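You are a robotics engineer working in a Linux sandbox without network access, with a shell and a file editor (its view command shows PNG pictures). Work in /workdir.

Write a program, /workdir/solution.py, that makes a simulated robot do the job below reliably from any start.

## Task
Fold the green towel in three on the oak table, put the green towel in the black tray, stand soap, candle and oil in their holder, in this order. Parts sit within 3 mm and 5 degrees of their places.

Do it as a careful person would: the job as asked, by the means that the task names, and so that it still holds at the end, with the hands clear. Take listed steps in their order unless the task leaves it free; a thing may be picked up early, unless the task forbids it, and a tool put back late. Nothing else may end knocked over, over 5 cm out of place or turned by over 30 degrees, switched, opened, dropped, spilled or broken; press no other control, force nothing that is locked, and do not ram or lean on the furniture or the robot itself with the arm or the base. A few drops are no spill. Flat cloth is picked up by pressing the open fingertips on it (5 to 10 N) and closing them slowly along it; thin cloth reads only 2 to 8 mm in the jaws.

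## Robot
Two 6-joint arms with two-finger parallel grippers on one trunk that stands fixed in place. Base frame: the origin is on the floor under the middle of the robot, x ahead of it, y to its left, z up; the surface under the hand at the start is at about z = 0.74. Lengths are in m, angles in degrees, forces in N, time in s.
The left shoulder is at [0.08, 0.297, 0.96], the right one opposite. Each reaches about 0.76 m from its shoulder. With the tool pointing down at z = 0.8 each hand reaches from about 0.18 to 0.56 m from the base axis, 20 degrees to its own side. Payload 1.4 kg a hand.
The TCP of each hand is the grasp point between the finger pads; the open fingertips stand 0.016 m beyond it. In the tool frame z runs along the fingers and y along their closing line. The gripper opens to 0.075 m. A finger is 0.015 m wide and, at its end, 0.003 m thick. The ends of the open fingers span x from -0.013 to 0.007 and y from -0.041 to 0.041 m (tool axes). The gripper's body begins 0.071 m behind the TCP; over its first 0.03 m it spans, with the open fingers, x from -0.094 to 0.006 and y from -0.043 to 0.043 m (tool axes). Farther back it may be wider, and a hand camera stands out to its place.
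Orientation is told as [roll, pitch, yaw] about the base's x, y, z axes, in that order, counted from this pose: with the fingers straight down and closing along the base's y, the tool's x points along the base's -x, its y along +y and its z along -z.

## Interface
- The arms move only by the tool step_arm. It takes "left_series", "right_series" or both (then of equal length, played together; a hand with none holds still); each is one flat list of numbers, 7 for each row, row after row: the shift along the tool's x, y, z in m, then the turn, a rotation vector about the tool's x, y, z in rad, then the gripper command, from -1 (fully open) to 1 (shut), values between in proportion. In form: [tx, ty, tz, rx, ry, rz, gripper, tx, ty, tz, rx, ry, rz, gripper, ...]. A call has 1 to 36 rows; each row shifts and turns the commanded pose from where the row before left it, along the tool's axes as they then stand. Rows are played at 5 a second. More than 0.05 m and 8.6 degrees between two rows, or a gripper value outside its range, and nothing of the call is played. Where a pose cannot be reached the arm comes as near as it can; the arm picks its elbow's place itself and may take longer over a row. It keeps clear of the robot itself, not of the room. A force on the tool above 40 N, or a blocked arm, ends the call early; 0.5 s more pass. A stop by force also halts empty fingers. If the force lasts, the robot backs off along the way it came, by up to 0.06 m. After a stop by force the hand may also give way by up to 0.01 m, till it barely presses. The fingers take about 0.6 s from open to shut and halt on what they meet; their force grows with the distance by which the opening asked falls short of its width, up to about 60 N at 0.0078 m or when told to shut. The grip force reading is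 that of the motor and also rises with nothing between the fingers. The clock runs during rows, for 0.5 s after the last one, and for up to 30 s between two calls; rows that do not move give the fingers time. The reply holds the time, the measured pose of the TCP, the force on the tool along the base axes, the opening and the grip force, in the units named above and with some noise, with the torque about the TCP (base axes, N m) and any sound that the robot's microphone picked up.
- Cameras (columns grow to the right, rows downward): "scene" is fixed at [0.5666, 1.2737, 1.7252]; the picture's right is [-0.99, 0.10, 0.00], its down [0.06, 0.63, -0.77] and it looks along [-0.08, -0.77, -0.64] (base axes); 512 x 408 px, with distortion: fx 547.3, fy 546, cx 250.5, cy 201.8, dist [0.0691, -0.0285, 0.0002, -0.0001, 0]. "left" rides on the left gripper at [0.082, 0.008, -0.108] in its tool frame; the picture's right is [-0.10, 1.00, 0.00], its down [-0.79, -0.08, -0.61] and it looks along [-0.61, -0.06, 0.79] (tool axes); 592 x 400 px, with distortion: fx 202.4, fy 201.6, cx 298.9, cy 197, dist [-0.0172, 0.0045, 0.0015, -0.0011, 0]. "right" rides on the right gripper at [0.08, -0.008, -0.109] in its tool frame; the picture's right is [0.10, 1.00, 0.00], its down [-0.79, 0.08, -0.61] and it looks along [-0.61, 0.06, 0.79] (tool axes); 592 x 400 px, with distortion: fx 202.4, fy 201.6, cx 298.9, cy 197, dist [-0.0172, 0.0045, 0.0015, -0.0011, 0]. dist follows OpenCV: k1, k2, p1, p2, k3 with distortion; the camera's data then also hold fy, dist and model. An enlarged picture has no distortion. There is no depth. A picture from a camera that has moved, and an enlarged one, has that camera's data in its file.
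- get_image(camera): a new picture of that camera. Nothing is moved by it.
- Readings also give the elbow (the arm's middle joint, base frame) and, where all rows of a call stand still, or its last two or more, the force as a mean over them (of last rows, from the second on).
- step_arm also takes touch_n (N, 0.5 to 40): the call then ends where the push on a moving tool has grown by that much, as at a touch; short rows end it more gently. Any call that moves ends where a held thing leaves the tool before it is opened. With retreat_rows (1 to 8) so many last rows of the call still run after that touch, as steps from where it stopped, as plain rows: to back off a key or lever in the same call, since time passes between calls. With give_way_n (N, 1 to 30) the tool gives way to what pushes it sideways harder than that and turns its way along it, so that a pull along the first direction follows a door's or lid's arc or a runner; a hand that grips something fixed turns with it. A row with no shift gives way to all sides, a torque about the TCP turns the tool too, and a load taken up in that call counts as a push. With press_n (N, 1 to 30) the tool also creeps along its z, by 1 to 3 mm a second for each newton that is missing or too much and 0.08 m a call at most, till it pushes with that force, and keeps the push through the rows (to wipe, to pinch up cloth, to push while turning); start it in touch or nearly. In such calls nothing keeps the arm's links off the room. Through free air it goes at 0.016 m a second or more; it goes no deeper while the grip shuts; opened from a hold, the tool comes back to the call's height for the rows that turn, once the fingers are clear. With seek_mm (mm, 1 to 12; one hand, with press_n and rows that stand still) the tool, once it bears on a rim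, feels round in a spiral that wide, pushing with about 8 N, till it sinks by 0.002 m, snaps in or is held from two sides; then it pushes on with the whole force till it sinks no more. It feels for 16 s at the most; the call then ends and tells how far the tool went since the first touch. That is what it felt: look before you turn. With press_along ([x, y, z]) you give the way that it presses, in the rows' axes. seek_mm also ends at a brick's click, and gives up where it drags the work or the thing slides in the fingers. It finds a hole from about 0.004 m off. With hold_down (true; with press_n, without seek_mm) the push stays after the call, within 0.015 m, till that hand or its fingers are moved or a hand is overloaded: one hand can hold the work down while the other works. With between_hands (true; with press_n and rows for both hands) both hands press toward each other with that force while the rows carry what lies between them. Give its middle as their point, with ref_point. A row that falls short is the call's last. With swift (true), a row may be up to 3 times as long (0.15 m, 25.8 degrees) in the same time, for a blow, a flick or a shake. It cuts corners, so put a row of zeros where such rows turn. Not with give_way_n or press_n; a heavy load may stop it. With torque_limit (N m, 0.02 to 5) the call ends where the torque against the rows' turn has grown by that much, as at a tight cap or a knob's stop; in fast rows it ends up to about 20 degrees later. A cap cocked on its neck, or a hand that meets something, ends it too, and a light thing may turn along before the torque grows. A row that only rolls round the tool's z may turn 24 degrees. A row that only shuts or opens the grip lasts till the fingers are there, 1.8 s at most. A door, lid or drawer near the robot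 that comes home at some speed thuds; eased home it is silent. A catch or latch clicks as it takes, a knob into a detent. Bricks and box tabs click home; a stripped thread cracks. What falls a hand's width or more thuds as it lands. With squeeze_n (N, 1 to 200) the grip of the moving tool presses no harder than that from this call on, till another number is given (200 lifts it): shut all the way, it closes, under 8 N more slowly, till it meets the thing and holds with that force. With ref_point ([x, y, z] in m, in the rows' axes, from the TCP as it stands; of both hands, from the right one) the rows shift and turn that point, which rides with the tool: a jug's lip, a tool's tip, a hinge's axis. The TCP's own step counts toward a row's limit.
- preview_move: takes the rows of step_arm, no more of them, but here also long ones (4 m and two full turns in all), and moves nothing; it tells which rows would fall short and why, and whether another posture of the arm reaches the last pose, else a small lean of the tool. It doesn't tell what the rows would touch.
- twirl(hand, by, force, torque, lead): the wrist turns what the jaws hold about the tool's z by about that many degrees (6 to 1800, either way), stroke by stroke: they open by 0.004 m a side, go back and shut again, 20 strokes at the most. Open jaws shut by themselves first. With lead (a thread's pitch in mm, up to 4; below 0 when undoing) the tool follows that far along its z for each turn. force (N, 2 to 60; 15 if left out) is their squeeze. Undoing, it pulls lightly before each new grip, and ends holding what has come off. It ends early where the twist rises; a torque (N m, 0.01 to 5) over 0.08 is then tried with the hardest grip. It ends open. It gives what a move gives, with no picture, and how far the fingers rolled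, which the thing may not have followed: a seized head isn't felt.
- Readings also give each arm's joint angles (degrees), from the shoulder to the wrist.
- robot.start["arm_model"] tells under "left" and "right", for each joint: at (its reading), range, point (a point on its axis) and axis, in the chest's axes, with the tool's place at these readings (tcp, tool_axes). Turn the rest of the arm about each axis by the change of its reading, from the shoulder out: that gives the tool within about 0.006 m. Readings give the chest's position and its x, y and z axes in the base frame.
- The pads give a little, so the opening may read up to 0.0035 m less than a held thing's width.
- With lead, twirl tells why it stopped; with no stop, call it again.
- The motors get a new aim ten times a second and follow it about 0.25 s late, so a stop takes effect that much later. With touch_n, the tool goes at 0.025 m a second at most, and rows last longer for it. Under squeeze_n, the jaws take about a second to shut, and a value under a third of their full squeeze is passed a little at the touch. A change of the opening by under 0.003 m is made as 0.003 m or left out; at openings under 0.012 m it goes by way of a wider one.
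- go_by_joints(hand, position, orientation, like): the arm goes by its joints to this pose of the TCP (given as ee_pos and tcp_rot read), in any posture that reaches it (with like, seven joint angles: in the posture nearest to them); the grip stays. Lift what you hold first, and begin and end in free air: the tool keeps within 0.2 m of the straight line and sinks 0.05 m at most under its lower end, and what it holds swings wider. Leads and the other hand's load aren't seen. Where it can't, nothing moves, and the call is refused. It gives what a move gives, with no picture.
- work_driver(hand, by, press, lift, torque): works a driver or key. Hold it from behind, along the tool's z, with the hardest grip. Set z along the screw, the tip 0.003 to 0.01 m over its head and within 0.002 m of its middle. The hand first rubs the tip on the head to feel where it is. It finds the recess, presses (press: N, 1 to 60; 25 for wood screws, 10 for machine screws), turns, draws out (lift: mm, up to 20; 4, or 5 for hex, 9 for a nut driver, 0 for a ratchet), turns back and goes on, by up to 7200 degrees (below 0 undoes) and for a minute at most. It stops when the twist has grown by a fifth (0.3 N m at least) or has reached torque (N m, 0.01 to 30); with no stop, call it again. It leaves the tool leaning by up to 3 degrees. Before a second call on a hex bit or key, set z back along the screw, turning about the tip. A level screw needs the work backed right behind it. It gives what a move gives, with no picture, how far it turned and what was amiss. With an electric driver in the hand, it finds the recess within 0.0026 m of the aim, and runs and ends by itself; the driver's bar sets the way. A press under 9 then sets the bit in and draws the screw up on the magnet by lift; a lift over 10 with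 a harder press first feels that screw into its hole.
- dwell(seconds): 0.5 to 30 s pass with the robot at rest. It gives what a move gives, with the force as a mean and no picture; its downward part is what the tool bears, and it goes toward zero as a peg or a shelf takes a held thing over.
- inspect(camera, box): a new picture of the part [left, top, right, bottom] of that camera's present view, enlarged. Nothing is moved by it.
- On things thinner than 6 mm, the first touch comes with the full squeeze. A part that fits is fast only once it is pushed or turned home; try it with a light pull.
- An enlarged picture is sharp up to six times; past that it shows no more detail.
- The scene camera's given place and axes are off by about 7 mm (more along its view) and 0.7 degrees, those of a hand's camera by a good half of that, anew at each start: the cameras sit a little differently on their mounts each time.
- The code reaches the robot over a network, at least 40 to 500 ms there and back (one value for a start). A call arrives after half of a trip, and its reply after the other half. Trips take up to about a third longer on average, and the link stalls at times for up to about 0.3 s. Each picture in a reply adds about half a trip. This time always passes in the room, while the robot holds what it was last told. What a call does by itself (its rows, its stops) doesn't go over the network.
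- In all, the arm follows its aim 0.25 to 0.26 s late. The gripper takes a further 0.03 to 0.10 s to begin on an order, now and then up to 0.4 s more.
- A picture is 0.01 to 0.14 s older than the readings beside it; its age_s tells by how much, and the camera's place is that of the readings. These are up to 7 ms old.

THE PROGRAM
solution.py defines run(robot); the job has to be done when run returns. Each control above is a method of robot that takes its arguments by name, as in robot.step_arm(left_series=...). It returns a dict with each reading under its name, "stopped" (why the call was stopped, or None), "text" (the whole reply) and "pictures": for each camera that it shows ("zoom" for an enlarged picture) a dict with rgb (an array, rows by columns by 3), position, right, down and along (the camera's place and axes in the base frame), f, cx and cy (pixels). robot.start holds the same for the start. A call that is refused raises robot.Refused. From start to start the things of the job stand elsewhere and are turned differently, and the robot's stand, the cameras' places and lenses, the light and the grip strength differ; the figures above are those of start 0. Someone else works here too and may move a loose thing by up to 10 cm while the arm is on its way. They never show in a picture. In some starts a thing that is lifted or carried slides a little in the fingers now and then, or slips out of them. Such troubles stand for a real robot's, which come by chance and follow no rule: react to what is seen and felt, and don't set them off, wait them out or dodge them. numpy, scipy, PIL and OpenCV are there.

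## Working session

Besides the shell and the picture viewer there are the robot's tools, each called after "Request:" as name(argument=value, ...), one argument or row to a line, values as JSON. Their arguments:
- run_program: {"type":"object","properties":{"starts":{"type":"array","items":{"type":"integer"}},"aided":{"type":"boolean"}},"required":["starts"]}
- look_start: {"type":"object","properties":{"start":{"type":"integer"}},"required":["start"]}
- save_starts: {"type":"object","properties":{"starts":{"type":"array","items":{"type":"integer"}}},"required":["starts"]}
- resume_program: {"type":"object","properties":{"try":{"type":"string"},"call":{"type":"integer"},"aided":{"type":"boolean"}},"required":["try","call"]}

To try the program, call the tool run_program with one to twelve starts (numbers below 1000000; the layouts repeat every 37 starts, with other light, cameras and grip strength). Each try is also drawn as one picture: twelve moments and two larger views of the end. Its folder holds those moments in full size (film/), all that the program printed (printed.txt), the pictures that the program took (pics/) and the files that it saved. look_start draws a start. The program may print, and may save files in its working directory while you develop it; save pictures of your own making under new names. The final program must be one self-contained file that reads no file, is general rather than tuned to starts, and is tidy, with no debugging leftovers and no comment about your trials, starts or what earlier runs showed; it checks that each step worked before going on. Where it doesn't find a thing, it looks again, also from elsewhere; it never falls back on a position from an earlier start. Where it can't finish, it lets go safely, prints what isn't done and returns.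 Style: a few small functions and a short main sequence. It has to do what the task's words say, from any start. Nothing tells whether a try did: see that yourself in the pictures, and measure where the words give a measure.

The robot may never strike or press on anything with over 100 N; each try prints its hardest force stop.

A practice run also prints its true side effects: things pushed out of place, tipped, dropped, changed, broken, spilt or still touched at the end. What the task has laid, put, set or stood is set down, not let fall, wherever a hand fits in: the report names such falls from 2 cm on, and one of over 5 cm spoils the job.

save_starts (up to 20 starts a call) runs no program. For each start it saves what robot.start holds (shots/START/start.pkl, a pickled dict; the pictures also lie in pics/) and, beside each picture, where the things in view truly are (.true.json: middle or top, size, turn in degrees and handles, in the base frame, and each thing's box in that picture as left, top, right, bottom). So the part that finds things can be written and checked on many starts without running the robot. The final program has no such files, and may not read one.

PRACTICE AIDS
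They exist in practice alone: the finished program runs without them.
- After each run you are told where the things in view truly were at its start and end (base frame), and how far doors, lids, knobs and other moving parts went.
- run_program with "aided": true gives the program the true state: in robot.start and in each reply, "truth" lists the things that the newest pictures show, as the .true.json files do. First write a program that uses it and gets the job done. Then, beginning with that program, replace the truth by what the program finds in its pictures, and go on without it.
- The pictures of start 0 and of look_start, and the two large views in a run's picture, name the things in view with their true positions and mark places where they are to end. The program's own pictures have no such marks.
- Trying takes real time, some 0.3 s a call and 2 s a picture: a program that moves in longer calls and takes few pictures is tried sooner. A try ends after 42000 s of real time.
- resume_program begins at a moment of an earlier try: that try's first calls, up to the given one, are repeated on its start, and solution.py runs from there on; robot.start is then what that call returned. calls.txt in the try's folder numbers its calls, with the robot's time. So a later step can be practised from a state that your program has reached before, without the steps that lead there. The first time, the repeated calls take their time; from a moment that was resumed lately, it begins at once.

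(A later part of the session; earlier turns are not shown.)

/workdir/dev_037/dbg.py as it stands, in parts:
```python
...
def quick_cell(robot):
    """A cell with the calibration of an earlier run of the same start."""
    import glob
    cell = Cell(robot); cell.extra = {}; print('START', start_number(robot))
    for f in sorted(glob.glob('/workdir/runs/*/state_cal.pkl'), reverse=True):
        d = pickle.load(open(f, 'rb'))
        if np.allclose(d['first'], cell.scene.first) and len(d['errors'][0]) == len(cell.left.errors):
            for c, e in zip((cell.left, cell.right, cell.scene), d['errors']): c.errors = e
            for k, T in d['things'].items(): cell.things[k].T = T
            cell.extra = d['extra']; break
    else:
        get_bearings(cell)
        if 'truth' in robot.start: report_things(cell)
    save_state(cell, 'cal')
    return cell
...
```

```bash
cd /workdir && sed -i "s/if np.allclose(d\['first'\], cell.scene.first)/if 'first' in d and np.allclose(d['first'], cell.scene.first)/" dev/dbg.py && cat dev/p5_towel.py dev/p6_lane.py
```

```text
# ---------------------------------------------------------------- seeing cloth

WIDTH, PANEL = 0.296, 0.165
GRAIN = 0.002
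Tip = namedtuple("Tip", "point inward bluntness bulk")


def disc(radius):
    line = np.arange(-int(radius), int(radius) + 1)
    return (np.hypot(*np.meshgrid(line, line)) <= radius).astype(np.uint8)


def edge_frame(left, right):
    """The upright pose midway between two points whose y points to the left one."""
    return upright((left + right) / 2, azimuth(left - right) - np.pi / 2)


def hidden_by_arms(cell, view):
    image = view.hidden.astype(np.uint8)
    for arm in cell.arms:
        balls = arm.balls(arm.T)[:10 if arm is view.source else None]
        for ball in balls[apply(inverse(view.T), balls[:, :3])[:, 2] > 0.1]:
            middle = np.clip(view.pixels(ball[:3]), -1e4, 1e4).astype(int).tolist()
            cv2.circle(image, middle, int(ball[3] * view.scale(ball[:3])), 1, -1)
    return image


class Plan:
    """The towel seen from above: the part of the table that some view shows covered by it, and none shows bare."""

    def __init__(self, cell, views, middle, half):
        self.views = views #D
        self.grid = plan_grid(pose(at(middle, TABLE + 0.004)), half, GRAIN)
        green, cream, self.wood, black = np.zeros((4, *self.grid.shape[:2]), bool)
        for view in views:
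            pixels = view.pixels(self.grid)
            shown = view.shows(pixels, 1)
            items = [view.cover(cell.things[name].points, 0.004 * view.scale(cell.things[name].middle)) for name in ITEMS]
            clear = shown & (sample(hidden_by_arms(cell, view) | np.any(items, 0), pixels) < 0.5)
            for seen, colour, where in ((green, "towel", shown), (cream, "hem", clear), (self.wood, "bare", clear), (black, "black", clear)):
                seen |= where & (sample(view.mask(colour) & ((colour == "towel") | ~view.mask("towel")), pixels) > 0.5)
        bare = self.wood | black & (outside(cell.tray.T, TRAY_SIZE, self.grid) < 0.01)
        self.unseen = ~(green | cream | bare)
        green &= outside(cell.table.T, TABLE_SIZE, self.grid) < 0.005
        cream &= (outside(cell.holder.T, HOLDER_SIZE, self.grid) > 0.005) & (cv2.dilate(green.astype(np.uint8), disc(11)) > 0)
        cloth = cv2.morphologyEx(((green | cream) & ~bare).astype(np.uint8), cv2.MORPH_CLOSE, disc(2))
        loops = cv2.findContours(cv2.morphologyEx(cloth, cv2.MORPH_OPEN, disc(1)), cv2.RETR_EXTERNAL, cv2.CHAIN_APPROX_NONE)[0]
        self.loop = max(loops, key=cv2.contourArea)[:, 0] if loops else np.zeros((1, 2), np.int32)
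        self.mask = cv2.fillPoly(0 * cloth, [self.loop], 1) > 0
        self.cream = cream & self.mask
        self.area = self.mask.sum() * GRAIN ** 2
        self.outline = self.grid[tuple(self.loop.T[::-1])]

    def cell_of(self, point):
        return (np.asarray(point) - self.grid[0, 0])[..., :2] / GRAIN

    def along_outline(self, image, kernel):
        return cv2.filter2D(image.astype(np.float32), -1, kernel)[tuple(self.loop.T[::-1])]

    @cached_property
    def tips(self):
        """The points of the outline that stick out, the sharpest first."""
        small, large = (disc(radius / GRAIN) / disc(radius / GRAIN).sum() for radius in (0.03, 0.08))
        offsets = np.meshgrid(*[np.arange(len(small)) - len(small) // 2] * 2)
        share, dx, dy = (self.along_outline(self.mask | self.unseen, small * weight) for weight in (1, *offsets))
        bulk, tips = self.along_outline(self.mask, large), []
        for i in np.argsort(share):
            if share[i] < 0.42 and all(norm(self.outline[i] - tip.point) > 0.04 for tip in tips):
                tips.append(Tip(self.outline[i], unit([dx[i], dy[i], 0]), float(share[i]), float(bulk[i])))
        return tips

    def corner_near(self, point, inward, within):
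        """The tip that best fits a place and a direction into the cloth; None if there is none."""
        tips = [tip for tip in self.tips if norm((tip.point - point)[:2]) < within and tip.inward @ unit(inward) > 0.4]
        return min(tips, key=lambda tip: norm((tip.point - point)[:2]) / within + 4 * tip.bluntness, default=None)

    def edge_near(self, place):
        """The pose (x into the cloth) and length of the longest straight piece of outline about where a pose is."""
        knots = cv2.approxPolyDP(self.loop, 1.5, True)[:, 0]
        knots = [int(np.argmin(np.abs(self.loop - knot).sum(1))) for knot in knots]
        choices = [(0.0, place, 0.0)]
        for i, j in permutations(knots, 2):
            piece = np.roll(self.outline, -i, 0)[:(j - i) % len(self.outline) + 1][::-1]
            length, half = norm(piece[0] - piece[-1]), len(piece) // 2
            if 0.05 < length < WIDTH + 0.03:
                frame = edge_frame(piece[:half].mean(0), piece[half:].mean(0))
                bend = np.ptp(piece @ frame[:3, 0])
                if frame[:3, 0] @ place[:3, 0] > 0.85 and bend < 0.025:
                    choices.append((length - 2 * bend - max(norm((frame - place)[:2, 3]) - 0.06, 0), frame, length))
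        return max(choices, key=lambda entry: entry[0])[1:]

    def stripe_near(self, place):
        """The pose of the towel's middle stripe, if it lies straight along the y of a pose and near it; else None."""
        points = apply(inverse(place), self.grid[self.cream])
        points = points[(np.abs(points[:, :2]) < [0.09, 0.12]).all(1)]
        line = [0, np.median(points[:, 0]) if len(points) else 0]
        for within in (0.035, 0.02, 0.012):
            u, v = points[np.abs(points[:, 0] - np.polyval(line, points[:, 1])) < within, :2].T
            if len(u) < 100 or np.ptp(v) < 0.16:
                return None
            line = np.polyfit(v, u, 1)
        return place @ upright([line[1], 0, 0.004], -np.arctan(line[0]))

    def chord(self, point, way):
        """The ends of the stretch of cloth along a line through a point, first the one that lies along way."""
        line = point + np.outer(np.arange(0.25, -0.25, -GRAIN), way)
        labels = ndimage.label(sample(self.mask, self.cell_of(line)) > 0.5)[0]
        own = labels[len(line) // 2]
        return line[labels == own][[0, -1]] if own else np.array([point, point])

    @cached_property
    def box(self):
        """Pose and size of the smallest rectangle round the towel, its long side along x."""
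        middle, size, angle = cv2.minAreaRect(self.outline[:, :2].astype(np.float32))
        return upright(at(middle, TABLE), rad(angle + 90 * (size[0] < size[1]))), np.array([max(size), min(size)])


def plan_round(cell, middle, hand_views, half=0.3):
    return Plan(cell, [cell.scene.zoom(cell.scene.look(), at(middle, TABLE) + ring(half, 0))] + hand_views, middle, half)


def find_towel(cell):
    """Search the table for the towel, and look at it from two sides."""
    park(*cell.arms)
    for view, _ in chain([(cell.scene.look(),) * 2], hand_views(cell)):
        plan = Plan(cell, [view], cell.table.T[:3, 3], 0.7)
        if plan.area > 0.005:
            middle = plan.box[0][:3, 3]
            park(*cell.arms)
            return plan_round(cell, middle, [look_down(cell.right if middle[1] < 0.2 else cell.left, middle)])
    raise Failed("the towel is not to be seen")


def stand_by(cell, arms, distance=0.06):
    """Take hands to their sides of the lane, from where they look down on it."""
    yaw, goals = azimuth(cell.lane[:3, 0]), {}
    for arm in arms:
        point = apply(cell.lane, [distance, 0.17 * arm.side, 0.16])
        twist = np.clip(yaw - arm.side * np.pi / 2 - arm.bearing(point), -1.8, 1.8)
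        goals[arm] = arm.leaning(point, arm.bearing(point) + twist)
    travel(goals, rest=1)


def look_over(cell, distance):
    """Look at the lane from both sides, so far along it."""
    stand_by(cell, cell.arms, min(max(distance, 0.02), 0.16))
    return plan_round(cell, apply(cell.lane, [distance, 0, 0]), [arm.look() for arm in cell.arms])


# ---------------------------------------------------------------- handling cloth

def yaw_of(T):
    """How far a tool is turned about its own axis, counted as if it pointed straight down."""
    axis = np.cross(T[:3, 2], -UP)
    return azimuth(-turn(unit(axis) * np.arccos(np.clip(-T[2, 2], -1, 1))) @ T[:3, 0])


def tipped_apart(poses):
    """The poses of both hands, tipped away from each other about their fingertips till the arms are clear."""
    def tipped(arm, T, rotation):
        U = pose(apply(T, TIP * UP), turn(arm.side * rotation) @ T[:3, :3]) @ pose(-TIP * UP)
        return U if arm.reaches(U, 3) else T

    best = poses
    for angle, axis in product(rad(range(0, 45, 3)), rad((180, 135, 90))):
        best = max(best, {arm: tipped(arm, T, angle * heading(axis)) for arm, T in poses.items()}, key=gap_between)
        if gap_between(best) > 2 * ELBOW_ROOM:
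            break
    return best


def stations_along(arm, route, yaw):
    """Poses that lead the fingertips through some points while the hand turns to a yaw and leans as it must."""
    route = [arm.tip] + list(route)
    points = np.vstack([np.linspace(a, b, 7)[1:] for a, b in zip(route, route[1:])])
    start = wrap(yaw_of(arm.T) - arm.bearing(arm.tip))
    end = start if yaw is None else wrap(yaw - arm.bearing(points[-1]))
    twists = np.clip(np.interp(np.arange(len(points)), [-1, min(11, len(points) - 1)], [start, end]), -1.85, 1.85)
    poses = [arm.leaning(point, arm.bearing(point) + twist) for point, twist in zip(points, twists)]
    if any(T is None for T in poses):
        raise Failed(f"the {arm.name} hand cannot reach along its way")
    return poses


def carry(routes, yaws=None, step=0.035, rest=0):
    """Lead the fingertips of one hand, or of both in step, through lists of points."""
    paths = {arm: stations_along(arm, route, (yaws or {}).get(arm)) for arm, route in routes.items()}
    if len(paths) == 2:
        pairs = [tipped_apart(dict(zip(paths, poses))) for poses in zip(*paths.values())]
        paths = {arm: [pair[arm] for pair in pairs] for arm in paths}
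    move(paths, step=step, rest=rest)


def pinch_pose(cell, arm, point, yaw, leeway, like=None):
    """A pose with both fingertips level on a point, turned about as asked or like another pose; None if there is none."""
    obstacles, choices = cell.obstacles(), []
    for twist, flip, tilt in product(range(-leeway, leeway + 1, 15), (0, np.pi), range(-32, 41, 4)):
        T = pose(point, tool(yaw + flip + rad(twist), rad(tilt))) @ pose([0.003 - np.clip(tilt, -8, 8) / 1200, 0, -TIP])
        effort = 2 * abs(joints_for(arm.shoulder, T)[0][5]) if like is None else 40 * norm(turn_between(T, like))
        choices.append((abs(tilt) + abs(twist) / 2 + effort, T))
    return next((T for _, T in sorted(choices, key=lambda entry: entry[0]) if arm.allows(T, 6)
                 and arm.allows(shifted(T, 0.04 * UP), 3) and clearance(T, 0.056, obstacles) > 0.008), None)


def holds_cloth(arm):
    return arm.opening == 0 and arm.width > 0.0006


def pinch(poses, opening, force=7):
    """Press the open fingertips on the cloth and close them slowly along it; returns whether cloth comes up."""
    for arm in poses:
        arm.opening = opening
    move({arm: [shifted(T, 0.025 * UP), shifted(T, 0.007 * UP)] for arm, T in poses.items()}, step=0.015, rest=1)
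    press(poses, force, [opening] * 5 + list(np.linspace(opening, 0, 10)[1:]) + [0, 0])
    play({arm: [(shifted(arm.read, rise * UP), 0) for rise in (0, 0.008, 0.016, 0.02, 0.02)] for arm in poses})
    return all(arm.width > 0.0017 for arm in poses)


def let_go(*arms, opening=0.055):
    set_jaws(arms, opening, 7)
    move({arm: [T, arm.eased(arm.raised(T, CLEAR))] for arm in arms for T in [shifted(arm.T, 0.02 * UP)]})


def tip_pose(cell, arm, tip, twist, leeway, inset=0.036, like=None):
    point = tip.point + inset * (1 + 0.27 * abs(twist)) * heading(azimuth(tip.inward) - twist / 5)
    return pinch_pose(cell, arm, point, azimuth(tip.inward) + twist, leeway, like)


def pinch_tip(cell, arm, tip, twist, leeway):
    """Look closely at a tip of the towel, and pinch up a ridge turned by about twist from its middle line; returns by how much."""
    def aim(inset, like):
        T = tip_pose(cell, arm, tip, twist, leeway, inset, like)
        if T is None:
            raise Failed("a corner of the towel is out of reach")
        return T

    T = aim(0.036, None)
    for attempt, (inset, opening) in enumerate(((0.034, 0.046), (0.039, 0.051), (0.045, 0.056))):
        arm.opening, above = opening, arm.raised(T, TABLE + 0.095)
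        move({arm: [above] if attempt else way_to(arm, above)}, rest=1)
        plan = Plan(cell, [arm.look()], tip.point, 0.1)
        show_plan(cell, plan, 'close', [tip.point]) #D
        tip = plan.corner_near(tip.point, tip.inward, 0.04) or tip
        T = aim(inset, T)
        caught = pinch({arm: T}, opening)
        log('P', arm.name[0], attempt, round(1000 * arm.width, 1), 't', round(np.degrees(np.arccos(-T[2, 2]))), 'w', round(np.degrees(wrap(yaw_of(T) - azimuth(tip.inward), np.pi))), grips(cell)) #D
        if caught:
            return yaw_of(T) - azimuth(tip.inward)
        set_jaws([arm], opening)
    raise Failed("the towel cannot be pinched")


def stretch(cell, most):
    """Draw the hands apart till the cloth holds them back, then ease the pull; returns the span between them."""
    def part(by):
        move({arm: [shifted(arm.T, arm.side * by / 2 * way)] for arm in cell.arms}, rest=1)
        return norm(cell.left.tip - cell.right.tip)

    way, span, lag = unit(cell.left.tip - cell.right.tip), norm(cell.left.tip - cell.right.tip), 0
    while lag < 0.028 and span < most:
        before, span = span, part(0.02)
        lag += before + 0.02 - span
    part(-max(lag, 0.001))
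    log('S', round(1000 * span), grips(cell)) #D
    if not all(holds_cloth(arm) for arm in cell.arms):
        raise Failed("the towel slipped out of the fingers")
    return span


# ---------------------------------------------------------------- opening the towel

DRAW_OUT = [[0.3, 0, 0.2], [0.43, 0, 0.22]]
FLAPS = [[-0.21, 0, 0.34], [-0.26, 0, 0.27], [-0.16, 0, 0.19], [-0.06, 0, 0.09], [0, 0, 0.035]]


def best_tip(cell, arm, tips, flaw, leeway):
    """The tip with the least flaw among those that a hand can pinch."""
    for tip in sorted(tips, key=flaw):
        if tip_pose(cell, arm, tip, 0, leeway) is not None:
            return tip
    raise Failed("no corner of the towel is within reach")


def slide(cell, start, goal):
    """Press two fingertips on the towel and push it across the table."""
    arm = min(cell.arms, key=lambda arm: norm(start - arm.shoulder))
    near = min(0.64 - norm((start - arm.shoulder)[:2]), 0) * heading(arm.bearing(start))
    path = [arm.leaning(at(point + near, TABLE + 0.04), arm.bearing(start)) for point in np.linspace(start, goal, 6)]
    if any(T is None for T in path):
        raise Failed("the towel is out of reach")
    park(arm.other)
    arm.opening = 0.05
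    travel({arm: path[0]}, rest=1)
    press([arm], 5, [0.05] * 8)
    sunk = (arm.tip[2] - TABLE - 0.04) * UP
    log('SLIDE', arm.name, start[:2], goal[:2], round(arm.tip[2] - TABLE, 3)) #D
    play(rows_along({arm: [shifted(T, sunk) for T in path]}, 0.012, 1), press_n=5)
    move({arm: [arm.raised(arm.T, CLEAR)]})


def heap_place(cell):
    place = apply(cell.lane, [0.06, np.clip(0.06 - cell.lane[1, 3], -0.04, 0.09), 0])
    return place - np.clip(norm((place - cell.left.shoulder)[:2]) - 0.49, 0, 0.08) * heading(cell.left.bearing(place))


def put_down(cell):
    """Lay what still hangs from the hands down in the lane, and open both."""
    holders = [arm for arm in cell.arms if holds_cloth(arm)]
    try:
        if len(holders) == 2:
            let_go(cell.left)
        if holders and holders[-1].tip[2] > TABLE + 0.07:
            arm, place = holders[-1], heap_place(cell)
            set_jaws([arm.other], WIDEST)
            park(arm.other)
            carry({arm: [at(arm.tip, TABLE + 0.35), *(place + [[0, 0, 0.45], [0, 0, 0.2], [0.05, 0.12 * arm.side, 0.04]])]})
    finally:
        set_jaws(cell.arms, WIDEST)


def take_from_tray(cell, point):
    arm = cell.right
    T = pinch_pose(cell, arm, point + 0.02 * UP, arm.bearing(point), 90)
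    if T is None:
        raise Failed("the towel is out of reach")
    travel({arm: arm.raised(T, CLEAR)})
    pinch({arm: T}, 0.055)
    move({arm: [arm.raised(arm.T, CLEAR)]})
    put_down(cell)


def fetch_heap(cell):
    """Bring the towel to where both hands reach it well; returns its plan."""
    goal, plan = heap_place(cell), find_towel(cell)
    for _ in range(3):
        points = plan.grid[plan.mask]
        middle = at(points[np.argmin(np.linalg.norm(points - points.mean(0), axis=1))], TABLE)
        if outside(cell.tray.T, TRAY_SIZE, middle) < 0.03:
            take_from_tray(cell, middle)
        elif norm(middle - goal) > max(0.045, 1.3 * plan.area):
            slide(cell, middle, goal)
        else:
            break
        plan = find_towel(cell)
    return plan


def draw_out(cell):
    """Draw the heap out by a tip at its right; returns the far corner that trails behind, and the hand's twist to the cloth."""
    arm, plan = cell.right, fetch_heap(cell)
    tip = best_tip(cell, arm, plan.tips, lambda tip: tip.bulk + 0.2 * tip.bluntness + 0.5 * tip.point[1], 90)
    end = at(plan.outline[np.argmax(np.linalg.norm(plan.outline - tip.point, axis=1))], TABLE)
    show_plan(cell, plan, 'heap', [tip.point]) #D
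    twist = pinch_tip(cell, arm, tip, 0, 90)
    away = upright(end, np.clip(azimuth(tip.point - end), -rad(100), -rad(65)))
    carry({arm: [arm.tip + 0.06 * UP, *apply(away, DRAW_OUT)]}, {arm: azimuth(-away[:3, 0]) + twist}, step=0.025)
    plan = plan_round(cell, apply(away, [0.12, 0, 0]), [look_down(cell.left, apply(away, [0.1, 0.04, 0]), 0.25)])
    tip = min(plan.tips, key=lambda tip: tip.point @ away[:3, :2] @ [1, -0.8])
    show_plan(cell, plan, 'trail', [tip.point]); log('END', tip.point[:2].round(2), round(np.degrees(azimuth(tip.inward))), round(tip.bluntness, 2), corner_error(cell, tip.point)) #D
    return tip, twist


def lay_flap(cell, twists):
    """Stretch the towel between the hands and lay it down trailing toward the robot; returns where its left corner is due."""
    def both(points):
        return {cell.left: points, cell.right: points - span * end[:3, 1] + 0.03 * UP}

    end = upright(apply(cell.lane, [0.25, np.clip(0.07 - cell.lane[1, 3], -0.07, 0.05), 0]), azimuth(cell.lane[:3, 0]) / 2 + rad(14))
    end = shifted(end, min(0.64 - norm((end[:3, 3] - cell.left.shoulder)[:2]), 0) * heading(cell.left.bearing(end[:3, 3])))
    way, span = apply(end, FLAPS), norm(cell.left.tip - cell.right.tip) - 0.01
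    yaws = {arm: azimuth(-arm.side * end[:3, 1]) + twist for arm, twist in zip(cell.arms, twists)}
    carry({arm: [arm.tip + 0.1 * UP, *route] for arm, route in both(way[:1]).items()}, yaws, rest=2)
    span = stretch(cell, 0.52) - 0.02
    corners(cell, 'diag', way[0] + [0.05, -0.2, -0.1], 0.36) #D
    carry(both(way), yaws, step=0.025)
    return end @ pose([-0.24, -0.03, 0])


def flap_tip(cell, arm, place):
    """The corner that lies about where it is due, as a free hand sees it."""
    plan = plan_round(cell, apply(place, [0.1, -0.1, 0]), [look_down(arm, place[:3, 3], 0.22)])
    tip = plan.corner_near(place[:3, 3], place[:3, 0] - 0.6 * place[:3, 1], 0.14)
    show_plan(cell, plan, 'flaps', [tip.point] if tip else []) #D
    if tip is None:
        raise Failed("no second corner of the towel lies open")
    return tip


def take_short_edge(cell):
    """Open the crumpled towel till the hands hold both ends of a short edge, pinched from the same face."""
    left, right = cell.arms
    tip, twist = draw_out(cell)
    place = lay_flap(cell, (pinch_tip(cell, left, tip, -rad(45), 15) - rad(45), twist))
    d = np.sort(np.linalg.norm(corners(cell) - left.tip, axis=1)); log('FLAP', d[1].round(3)) #D
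    let_go(right)
    pinch_tip(cell, right, flap_tip(cell, right, place), rad(45), 30)


# ---------------------------------------------------------------- where to fold

def patch(lane, near, far, right=-WIDTH / 2, left=WIDTH / 2):
    """Pose and size of a rectangle in a lane."""
    return lane @ pose([(near + far) / 2, (left + right) / 2, 0]), (far - near, left - right)


def side_lean(arm, frame):
    """How far a hand leans to its own side when both hold an edge: the more, the farther it has to reach across."""
    return rad(np.interp(arm.side * apply(inverse(frame), arm.shoulder)[1], (0.34, 0.54), (8, 32)))


def in_the_way(cell, lane, points):
    return outside(*patch(lane, -0.15, 0.34, -0.5, WIDTH / 2 + 0.09 + 0.15 * side_lean(cell.left, lane)), points) < 0


def lane_cost(cell, lane):
    """How poorly a lane suits: for want of room or reach, or for the items that stand in it."""
    place, size = patch(lane, -0.04, 0.28)
    corners = apply(place, rectangle(size))
    rim = -outside(cell.table.T, TABLE_SIZE, corners).max()
    if rim < 0.02 or corners[:, 0].min() < 0.255:
        return np.inf
    room = [outside(place, size, thing.skin).min() for thing in (cell.tray, cell.holder)]
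    reach = max(norm((apply(lane, [0.15, arm.side * 0.125, 0]) - arm.shoulder)[:2]) for arm in cell.arms)
    items, yaw = in_the_way(cell, lane, [cell.things[name].middle for name in ITEMS]).sum(), azimuth(lane[:3, 0])
    wants = [0.06 - rim, 0.29 - corners[:, 0].min(), 0.04 - room[0], 0.06 - room[1], reach - 0.48, reach - 0.57]
    return (np.maximum(wants, 0) / 0.02) ** 2 @ [1.5, 0.7, 2, 1.5, 0.2, 3] + 0.5 * items + 4 * abs(yaw) + 12 * yaw ** 2


def choose_lane(cell):
    """Where to fold: the middle of the near side of the folded towel, with x pointing away from the robot."""
    lanes = [upright([x, y, TABLE], rad(yaw)) for x, y, yaw in product(
        np.arange(0.28, 0.46, 0.01), np.arange(-0.33, 0.25, 0.01), range(-25, 26, 5))]
    return min(lanes, key=lambda lane: lane_cost(cell, lane))
```

```bash
cd /workdir && cat dev/p8_items.py dev/p4_cell.py
```

```text
# ---------------------------------------------------------------- handling the items

GRIP_HEIGHT = {"soap": 0.042, "candle": 0.04, "oil": 0.044}
LIFT, SQUEEZE = 0.07, 20
Hold = namedtuple("Hold", "cost T width")
Transfer = namedtuple("Transfer", "cost arm pick place")


def strain(arm, T, opening, obstacles):
    """How awkward a pose is for picking or placing; infinite if it is out of reach or too near to something."""
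    if abs(T[2, 1]) > 0.1 or T[2, 2] > -0.4 or not (arm.reaches(T, 7) and arm.reaches(shifted(T, LIFT * UP), 5)):
        return np.inf
    gap = min(clearance(T, opening, obstacles), lowest_point(T) - TABLE + 0.003)
    if gap < 0.004:
        return np.inf
    q, slack = joints_for(arm.shoulder, T)
    return 3 * (1 + T[2, 2]) + max(0, 1 - gap / 0.015) + max(0, 1 - slack / 25) + 0.05 * abs(q[5])


def blocks_view(T, point, obstacles):
    """Whether something stands between a hand's camera and a point."""
    sight = np.linspace(point, apply(T, CAMERA_PLACE), 12)[3:]
    return distance.cdist(sight, obstacles).min() < 0.012


def best_holds(cell, arm, item, T, spare):
    """For each kind of grip, the least awkward hold on an item in some pose, with the jaws so much wider than it."""
    holds, obstacles = {}, cell.obstacles(item)
    obstacles = obstacles[np.argsort(np.linalg.norm(obstacles - T[:3, 3], axis=1))[:700]]
    for yaw, tilt in product(range(0, 360, 90 if item.name == "soap" else 15), range(-60, 61, 5)):
        grip = pose(GRIP_HEIGHT[item.name] * UP, tool(rad(yaw), rad(tilt))) @ pose(-0.008 * UP * (abs(tilt) > 40))
        width = item.size[1 if yaw % 180 == 0 else 0]
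        cost = strain(arm, T @ grip, min(width + spare, WIDEST), obstacles) + 10 * width - min(tilt, 0) / 30
        if cost < holds.get((tilt, width), [np.inf])[0]:
            cost += 0.4 * blocks_view(T @ grip, T[:3, 3], obstacles)
            holds[tilt, width] = min(holds.get((tilt, width), (np.inf,)), Hold(cost, T @ grip, width), key=lambda hold: hold[0])
    return holds


def best_transfer(cell, item, start, goal):
    """The best way to take an item from one pose to another with one grip; None if there is none."""
    choices = []
    for arm in cell.arms:
        if max(norm(T[:3, 3] - arm.shoulder) for T in (start, goal)) < 0.8:
            picks, places = best_holds(cell, arm, item, start, 0.025), best_holds(cell, arm, item, goal, 0.012)
            choices += [Transfer(picks[kind].cost + 1.5 * places[kind].cost, arm, picks[kind], places[kind])
                        for kind in picks if kind in places]
    return min(choices, key=lambda transfer: transfer.cost, default=None)


def seat_of(cell, item):
    return cell.holder.T @ pose([*SEATS[item.name], PLATE])


def free_places(cell, item, keep_lane_free):
    """Places on the table with room for an item, the handiest first."""
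    places = plan_grid(pose([0.4, 0.2, TABLE]), 0.6, 0.04).reshape(-1, 3)
    room = np.minimum(distance.cdist(places[:, :2], np.vstack([cell.obstacles(item), cell.heap])[:, :2]).min(1),
                      -outside(cell.table.T, TABLE_SIZE, places))
    good = (room > 0.05) & (outside(cell.tray.T, TRAY_SIZE, places) > 0) & ~(keep_lane_free & in_the_way(cell, cell.lane, places))
    reach = np.min([np.linalg.norm((places - arm.shoulder)[:, :2], axis=1) for arm in cell.arms], axis=0)
    cost = np.linalg.norm(places - item.middle, axis=1) + 2 * np.abs(reach - 0.4) - 5 * np.minimum(room, 0.085)
    return [places[i] for i in np.argsort(cost) if good[i] and 0.25 < reach[i] < 0.6][:25]


def way_aside(cell, item, keep_lane_free):
    """A transfer to a free place on the table from which the item can go on to its seat."""
    for place in free_places(cell, item, keep_lane_free):
        for yaw in rad(range(0, 180 if item.name == "soap" else 1, 45)):
            T = upright(place, cell.left.bearing(place) + yaw)
            transfer = best_transfer(cell, item, item.T, T)
            if transfer and best_transfer(cell, item, T, seat_of(cell, item)):
                return transfer
    raise Failed(f"the {item.name} is out of reach")


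def close_view(cell, arm, thing, border=0.03):
    """An enlarged view of a thing from a hand, without the parts that other items hide."""
    view = arm.zoom(arm.look(), surroundings(thing, border))
    for item in (cell.things[name] for name in ITEMS):
        if item is not thing and (thing is cell.holder or norm(item.middle - view.T[:3, 3]) < norm(thing.middle - view.T[:3, 3])):
            view.hidden |= view.cover(item.points, 0.003 * view.scale(item.middle))
    return view


def pick(cell, item, transfer):
    """Look at an item from just above its hold, and take it; returns its pose in the hand."""
    arm, hold, before = transfer.arm, transfer.pick, item.T
    grip, arm.opening = inverse(before) @ hold.T, WIDEST
    park(arm.other)
    travel({arm: shifted(hold.T, LIFT * UP)}, rest=2)
    view = close_view(cell, arm, item)
    share = sharpen(item, view); show_fit(view, [item], 'pick'); log('pick', round(share, 2), (1000 * (item.T - before)[:2, 3]).round(1)); dump(cell, 'pick', view, item) #D
    if share < 0.45 or norm((item.T - before)[:3, 3]) > 0.012:
        raise Failed(f"the {item.name} is not where it was")
    if item.name != "soap" and item.T[2, 2] > 0.5:
        item.T = pose(item.T[:3, 3], before[:3, :3])
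    arm.opening = min(hold.width + 0.025, WIDEST)
    move({arm: [shifted(item.T @ grip, rise * UP) for rise in (0.035, 0.005)]}, step=0.02)
    settle(arm, item.T @ grip, 0.0015)
    play({arm: [(arm.read, 0)] * 3}, squeeze_n=SQUEEZE)
    if abs(arm.width - hold.width) > 0.006:
        raise Failed(f"the {item.name} is not between the fingers")
    held = inverse(arm.T) @ item.T
    return shifted(held, [0, -apply(held, GRIP_HEIGHT[item.name] * UP)[1], 0])


def bring(cell, arm, item, held, T):
    """Carry a held item to a pose, low over the table and rising over what is in the way."""
    obstacles = np.vstack([cell.obstacles(item), cell.heap])

    def lifted(U):
        for rise in np.arange(0, 0.2, 0.01):
            V = shifted(U, rise * UP)
            load = apply(V @ held, item.own_skin)
            if (min(load[:, 2].min(), lowest_point(V)) > TABLE + 0.018 and clearance(V, arm.width, obstacles) > 0.012
                    and distance.cdist(load, obstacles).min() > 0.018):
                break
        return V

    goal = T @ inverse(held)
    ends = lifted(shifted(arm.T, 0.02 * UP)), lifted(goal)
    stations = [lifted(arm.eased(U)) for U in arm.arc(ends[1], ends[0], 24)]
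    heights = ndimage.maximum_filter1d([U[2, 3] for U in [ends[0]] + stations], 3)
    stations = [arm.raised(shifted(U, (z - U[2, 3]) * UP), TABLE) for U, z in zip([ends[0]] + stations, heights)]
    move({arm: stations + [goal]}, step=0.025, rest=2)


def look_at_load(cell, arm, item, held):
    """See whether an item has slid in the fingers; returns its pose in the hand."""
    item.T = before = arm.T @ held
    view = close_view(cell, arm, item, 0.02)
    share = refine(item, view, (0.012, 0.006, 0.003), (0, 0, 0.01, 0, 0, 0)); show_fit(view, [item], 'held') #D
    sunk = before[2, 3] - item.T[2, 3]; item.T = before; log('load', round(share, 2), 'sunk', round(1000 * sunk, 1), 'true', true_error(cell, item)); dump(cell, 'held', view, item) #D
    item.T = shifted(before, -sunk * UP) if share > 0.5 and sunk > 0.005 else before
    return inverse(arm.T) @ item.T


def look_at_holder(cell, arm):
    before = cell.holder.T
    view = close_view(cell, arm, cell.holder, 0.02)
    share = refine(cell.holder, view, (0.012, 0.006, 0.003), (0.003, 0.003, 0, 0, 0, 0.03)); show_fit(view, [cell.holder], 'seat') #D
    log('holder', round(share, 2), (1000 * (cell.holder.T - before)[:2, 3]).round(1), 'true', true_error(cell, cell.holder)); dump(cell, 'seat', view, cell.holder) #D
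    for item, place in cell.seated.items():
        item.T = cell.holder.T @ place
    if share < 0.4:
        raise Failed("the holder is not where it was")


def feel_in(arm, T):
    """Lower a held item into a pose; where it lands on the rim, lift it and try a little to the side."""
    drift = np.zeros(3)
    for offset in np.vstack([np.zeros((2, 3)), ring(0.002, 0, count=6), ring(0.004, 0, count=10)]):
        settle(arm, shifted(T, offset - drift + 0.019 * UP), 0.0007)
        above = arm.T[:3, 3]
        press([arm], 4, [0] * 15)
        log('tap', (1000 * (above - T[:3, 3])).round(1), (1000 * (arm.T - T)[:3, 3]).round(1)) #D
        if arm.T[2, 3] - T[2, 3] < 0.0065:
            return
        drift = at(arm.T[:3, 3] - above, 0)
        move({arm: [shifted(arm.T, 0.016 * UP)]}, step=0.01)
    raise Failed("the item does not go into its seat")


def release(arm):
    set_jaws([arm], min(arm.width + 0.012, WIDEST), 3, squeeze_n=200)
    move({arm: [shifted(arm.T, 0.02 * UP), arm.raised(shifted(arm.T, LIFT * UP), TABLE)]}, step=0.02)


def set_on_table(cell, arm, item, held, T):
    bring(cell, arm, item, held, shifted(T, 0.02 * UP))
    held = look_at_load(cell, arm, item, held)
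    move({arm: [shifted(T, 0.006 * UP) @ inverse(held)]}, step=0.01, rest=1)
    press([arm], 3, [0] * 10)
    item.T = pose(at(apply(arm.T, held[:3, 3]), T[2, 3]), T[:3, :3])
    release(arm)


def set_aside(cell, item, keep_lane_free):
    transfer = way_aside(cell, item, keep_lane_free)
    goal = transfer.place.T @ inverse(transfer.pick.T) @ item.T
    log('ASIDE', item.name, transfer.arm.name, item.T[:2, 3], goal[:2, 3], 'tilt', round(np.degrees(np.arccos(-transfer.place.T[2, 2])))) #D
    set_on_table(cell, transfer.arm, item, pick(cell, item, transfer), goal)


def is_seated(cell, arm, item):
    """Whether a hand's camera sees an item standing in its seat."""
    seat = item.T = cell.holder.T @ cell.seated[item]
    view = close_view(cell, arm, item)
    share = refine(item, view, (0.012, 0.006, 0.003), (0.01, 0.01, 0, 0, 0, 0.05)); show_fit(view, [item], 'placed') #D
    off, item.T = norm((item.T - seat)[:3, 3]), seat
    log('SEATED', round(share, 2), round(1000 * off, 1), true_in_holder(cell, item)); dump(cell, 'placed', view, item) #D
    return share > 0.3 and off < 0.0045


def stand_in_holder(cell, item):
    transfer = best_transfer(cell, item, item.T, seat_of(cell, item))
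    if transfer is None:
        set_aside(cell, item, False)
        transfer = best_transfer(cell, item, item.T, seat_of(cell, item))
    if transfer is None:
        raise Failed(f"the {item.name} cannot be brought to its seat")
    arm, origin = transfer.arm, item.T
    log('PLAN', item.name, arm.name, 'tilt', round(np.degrees(np.arccos(-transfer.place.T[2, 2]))), transfer.place.width, round(transfer.cost, 2)) #D
    place = inverse(cell.holder.T) @ transfer.place.T @ inverse(transfer.pick.T) @ item.T
    held = pick(cell, item, transfer)
    try:
        bring(cell, arm, item, held, shifted(cell.holder.T @ place, 0.035 * UP))
        held = look_at_load(cell, arm, item, held)
        look_at_holder(cell, arm)
        feel_in(arm, cell.holder.T @ place @ inverse(held))
    except Failed:
        if abs(arm.width - transfer.pick.width) < 0.006 and arm.opening == 0:
            set_on_table(cell, arm, item, held, origin)
        raise
    release(arm)
    cell.seated[item] = place
    if not is_seated(cell, arm, item):
        del cell.seated[item]
        raise Failed(f"the {item.name} does not stand in its seat")


def examine(cell, item):
    """See from close by whether an item stands or has fallen over, and how."""
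    arm = min(cell.arms, key=lambda arm: norm(item.middle - arm.shoulder))
    look_down(arm, item.middle, 0.2)
    view, fits = close_view(cell, arm, item, 0.06), []
    for item.T in resting_poses(item):
        fits.append((sharpen(item, view) + 0.1 * item.T[2, 2], item.T))
    item.T = max(fits, key=lambda entry: entry[0])[1]; show_fit(view, [item], 'examine'); log('examine', item.name, sorted(round(f[0], 2) for f in fits)[-4:], item.T[2, 2].round(1), true_error(cell, item)) #D


def find_loose_items(cell, closely):
    """Find the items that are not seated yet; after trouble, also the holder, and the items from close by."""
    loose = [cell.things[name] for name in ITEMS if cell.things[name] not in cell.seated]
    survey(cell, ["holder"] * (closely and not cell.seated) + [item.name for item in loose])
    for item in loose if closely else ():
        examine(cell, item)


# ---------------------------------------------------------------- the work place

CLEAR = TABLE + 0.13


class Cell:
    """The robot and what it knows of the things on the table."""

    def __init__(self, robot):
        self.robot = robot
        self.left, self.right = self.arms = Arm(robot, "left"), Arm(robot, "right")
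        self.left.other, self.right.other = self.right, self.left
        self.scene = SceneCamera(robot)
        self.things, self.lane, self.heap, self.seated = new_things(), None, np.zeros((0, 3)), {}
        self.folded = False
        self.table, self.tray, self.holder = (self.things[name] for name in ("table", "tray", "holder"))

    def obstacles(self, *left_out):
        return np.vstack([thing.skin for thing in self.things.values() if thing not in left_out + (self.table,)])


def way_to(arm, T):
    """Poses that lead up from the table, across above all things, and down to a pose."""
    start = arm.raised(arm.T, CLEAR)
    return [start] + [arm.eased(arm.raised(station, CLEAR)) for station in arm.arc(arm.raised(T, CLEAR), start)] + [T]


def travel(goals, rest=0):
    move({arm: way_to(arm, T) for arm, T in goals.items()}, step=0.045, rest=rest)


def park(*arms):
    goals = {arm: arm.parked() for arm in arms if norm(arm.T[:3, 3] - arm.parked()[:3, 3]) > 0.03}
    if goals:
        travel(goals)


def look_down(arm, point, height=0.32):
    """Take a hand over a point of the table, or as near to that as it can, and look at the point."""
    toward = arm.bearing(point)
    for back, aside, lower in sorted(product(np.arange(-0.1, 0.4, 0.03), np.arange(0, 0.2, 0.03), (0, 0.04, 0.08, 0.12)), key=norm):
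        place = at(point, TABLE + height - lower) - back * heading(toward) + [0, aside * arm.side, 0]
        T = looking_at(at(point, TABLE), place, toward)
        if arm.allows(T):
            travel({arm: T}, rest=1)
            return arm.look()
    raise Failed(f"the {arm.name} hand cannot look at the towel")


def surroundings(thing, border):
    return (thing.points[:, None] + ring(border, 0, count=8)).reshape(-1, 3)


def spot(cell, thing, view):
    return (spot_item if thing.name in ITEMS else spot_flat)(thing, view, cell.table)


def scene_views(cell, view):
    """The scene camera's view and enlarged parts of it that cover the table, each with the whole view."""
    yield view, view
    for y, x in product((0.4, 0.05, -0.35), (-0.17, 0.17)):
        yield cell.scene.zoom(view, apply(cell.table.T, rectangle((0.42, 0.46), 0.03, (x, y)))), view


def hand_views(cell):
    """Views of the table from the hands' cameras, one arm at a time; the other has to be parked."""
    for arm in cell.arms:
        for y, x in product((0.3, 0.0, -0.3), (-0.15, 0.15)):
            target = apply(cell.table.T, [x, y * arm.side, 0])
            place = np.clip(at(target, 1.0) * [1, arm.side, 1], [0.3, -0.1, 0], [0.45, 0.5, 2]) * [1, arm.side, 1]
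            T = looking_at(target, place, arm.bearing(place))
            if roomy(arm, T, cell.table):
                travel({arm: T}, rest=1)
                yield (arm.look(),) * 2
        park(arm)


def find(cell, thing, views):
    """Look for a thing in one view after another; returns a close view of it."""
    for part, whole in views:
        if spot(cell, thing, part):
            close = whole.source.zoom(whole, surroundings(thing, 0.04))
            if sharpen(thing, close) > 0.5:
                return close
    raise Failed(f"the {thing.name} is not to be seen")


def survey(cell, names=("tray", "holder") + ITEMS):
    """Find the table and the named things, with the arms out of the way; returns the views that show them."""
    park(*cell.arms)
    views = [cell.scene.look()]
    cell.table.T = best_rectangle(views[0], cell.table, views[0].mask("wood") * 0.5, rad(np.arange(-60, 61, 2)), 0.012)[1]
    refine(cell.table, views[0], (0.03, 0.015, 0.008))
    for name in names:
        views.append(find(cell, cell.things[name], chain(scene_views(cell, views[0]), hand_views(cell))))
        if views[-1].source is not cell.scene:
            park(*cell.arms)
    return views


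def get_bearings(cell):
    """Find all things, and calibrate the arms and cameras on them while none of them moves."""
    marks = [cell.things[name] for name in ("tray", "holder", "soap", "candle")]
    for _ in range(3):
        views = survey(cell)
        for arm in cell.arms:
            for T in tour_poses(arm, cell.things):
                travel({arm: T}, rest=1)
                views.append(arm.look())
            park(arm)
        misfit = calibrate(views, cell.things)
        before = [mark.middle for mark in marks]
        survey(cell)
        log("misfit", misfit, [round(1000 * norm(mark.middle - place)) for mark, place in zip(marks, before)])
        if misfit < 0.7 and all(norm(mark.middle - place) < 0.012 for mark, place in zip(marks, before)):
            return
        for camera in (*cell.arms, cell.scene):
            camera.errors = 0 * camera.errors
    raise Failed("the cameras could not be calibrated")
```

```bash
cd /workdir && ls runs/037_start0 runs/037_start4; cat dev/grid.py
```

```text
runs/037_start0:
calls.txt
dbg_01_pick.png
dbg_02_held.png
dbg_03_heap.png
dbg_04_close.png
dbg_05_trail.png
dbg_06_close.png
dbg_07_diag.png
dbg_08_flaps.png
dbg_09_close.png
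dbg_10_hang.png
dbg_11_open.png
dbg_12_hang2.png
dbg_13_first.png
dbg_14_pack.png
dbg_15_packside.png
dbg_16_scoop.png
dbg_17_end.png
dbg_18_over.png
dbg_19_tray.png
dbg_20_side.png
dbg_21_fail.png
dbg_22_heap.png
dbg_23_close.png
dbg_24_trail.png
dbg_25_close.png
dbg_26_diag.png
dbg_27_flaps.png
dbg_28_close.png
dbg_29_hang.png
dbg_30_open.png
dbg_31_fail.png
dbg_32_heap.png
dbg_33_close.png
dbg_34_trail.png
dbg_35_fail.png
dbg_36_heap.png
dbg_37_close.png
dbg_38_trail.png
dbg_39_close.png
dbg_40_diag.png
dbg_41_flaps.png
dbg_42_close.png
dbg_43_hang.png
dbg_44_open.png
dbg_45_fail.png
dbg_46_pick.png
dbg_47_held.png
dbg_48_seat.png
dbg_49_placed.png
dbg_50_pick.png
dbg_51_held.png
dbg_52_seat.png
dbg_53_placed.png
dbg_54_pick.png
dbg_55_held.png
dbg_56_seat.png
dbg_57_placed.png
film
film.png
log.txt
pics
printed.txt
solution.py
state_cal.0.pkl
state_cal.pkl
state_clear.20.pkl
state_clear.pkl
state_fail.153.pkl
state_fail.249.pkl
state_fail.284.pkl
state_fail.360.pkl
state_fail.pkl
state_open.239.pkl
state_open.351.pkl
state_open.94.pkl
state_open.pkl
state_pack.125.pkl
state_pack.pkl
state_towel.360.pkl
state_towel.pkl
views.pkl

runs/037_start4:
calls.txt
dbg_01_pick.png
dbg_02_held.png
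dbg_03_heap.png
dbg_04_close.png
dbg_05_trail.png
dbg_06_close.png
dbg_07_diag.png
dbg_08_flaps.png
dbg_09_close.png
dbg_10_hang.png
dbg_11_open.png
dbg_12_hang2.png
dbg_13_first.png
dbg_14_pack.png
dbg_15_packside.png
dbg_16_scoop.png
dbg_17_end.png
dbg_18_over.png
dbg_19_tray.png
dbg_20_side.png
dbg_21_pick.png
dbg_22_held.png
dbg_23_seat.png
dbg_24_placed.png
dbg_25_examine.png
dbg_26_examine.png
dbg_27_examine.png
dbg_28_pick.png
dbg_29_held.png
dbg_30_seat.png
dbg_31_placed.png
dbg_32_examine.png
dbg_33_examine.png
dbg_34_examine.png
dbg_35_pick.png
dbg_36_examine.png
dbg_37_examine.png
dbg_38_examine.png
dbg_39_pick.png
dbg_40_held.png
dbg_41_seat.png
dbg_42_placed.png
dbg_43_pick.png
dbg_44_held.png
dbg_45_seat.png
dbg_46_placed.png
dbg_47_examine.png
dbg_48_examine.png
dbg_49_examine.png
dbg_50_examine.png
dbg_51_examine.png
dbg_52_examine.png
dbg_53_pick.png
dbg_54_held.png
dbg_55_seat.png
dbg_56_placed.png
dbg_57_examine.png
dbg_58_examine.png
dbg_59_pick.png
dbg_60_examine.png
dbg_61_examine.png
dbg_62_pick.png
dbg_63_held.png
dbg_64_seat.png
dbg_65_placed.png
film
film.png
log.txt
pics
printed.txt
solution.py
state_cal.0.pkl
state_cal.pkl
state_clear.20.pkl
state_clear.pkl
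state_fail.173.pkl
state_fail.212.pkl
state_fail.234.pkl
state_fail.294.pkl
state_fail.307.pkl
state_fail.320.pkl
state_fail.333.pkl
state_fail.361.pkl
state_fail.377.pkl
state_fail.408.pkl
state_fail.438.pkl
state_fail.pkl
state_open.92.pkl
state_open.pkl
state_pack.123.pkl
state_pack.pkl
state_towel.147.pkl
state_towel.pkl
views.pkl
import sys,glob,os,fnmatch
from PIL import Image, ImageDraw
# usage: grid.py run starts|all 'tags' w cols  -> tmp/a.png ; all pictures in one flow
run=sys.argv[1].zfill(3);st=sys.argv[2];pats=sys.argv[3].split(',');w=int(sys.argv[4]);cols=int(sys.argv[5])
ds=sorted(glob.glob('/workdir/runs/%s_*'%run)) if st=='all' else [d for s in st.split(',') for d in glob.glob('/workdir/runs/%s_start%s'%(run,s))]
fs=[f for d in ds for f in sorted(glob.glob(d+'/dbg_*.png')) if any(fnmatch.fnmatch(os.path.basename(f)[4:-4].split('_',1)[1],p) for p in pats)]
h=int(w*0.8);W=Image.new('RGB',(w*min(cols,len(fs)),h*-(-len(fs)//cols)))
for k,f in enumerate(fs):
    im=Image.open(f).convert('RGB');s=min(w/im.width,h/im.height);im=im.resize((int(im.width*s),int(im.height*s)),Image.LANCZOS);ImageDraw.Draw(im).text((3,3),f.split('/')[3][4:].replace('start','s')+' '+os.path.basename(f)[4:-4],fill=(255,255,0));W.paste(im,(w*(k%cols),h*(k//cols)))
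W.save('/workdir/tmp/a.png');print(W.size)
```

```bash
cd /workdir && python dev/grid.py 37 0,4 'tray,side,packside' 500 3 && grep -n "TRAY\|PACK" runs/037_start[04]/log.txt
```

```text
(1500, 800)
runs/037_start0/log.txt:92:PACK [0.302 0.176] 0.96 ([[148, 0, 3], [-148, 0, 3], [-144, 155, 9], [147, 152, 9]], 0.37, 0.787)
runs/037_start0/log.txt:109:TRAYFIT 1.0 [-0.001 -0.003]
runs/037_start0/log.txt:114:TRAY [0.323 0.211] 0.8 0.029 ([[149, 0, 16], [-149, 0, 17], [160, 125, 27], [-132, 152, 29]], 0.36, 0.772) [ 3. -0.]
runs/037_start4/log.txt:90:PACK [0.304 0.174] 0.95 ([[149, 0, 3], [-149, 0, 3], [-147, 155, 9], [148, 141, 9]], 0.34, 0.78)
runs/037_start4/log.txt:107:TRAYFIT 0.97 [ 0.001 -0.002]
runs/037_start4/log.txt:112:TRAY [0.329 0.192] 0.88 -0.006 ([[54, 0, 8], [-54, 0, 14], [-108, 293, 18], [51, 293, 31]], 0.37, 0.771) [-9. -1.]
```

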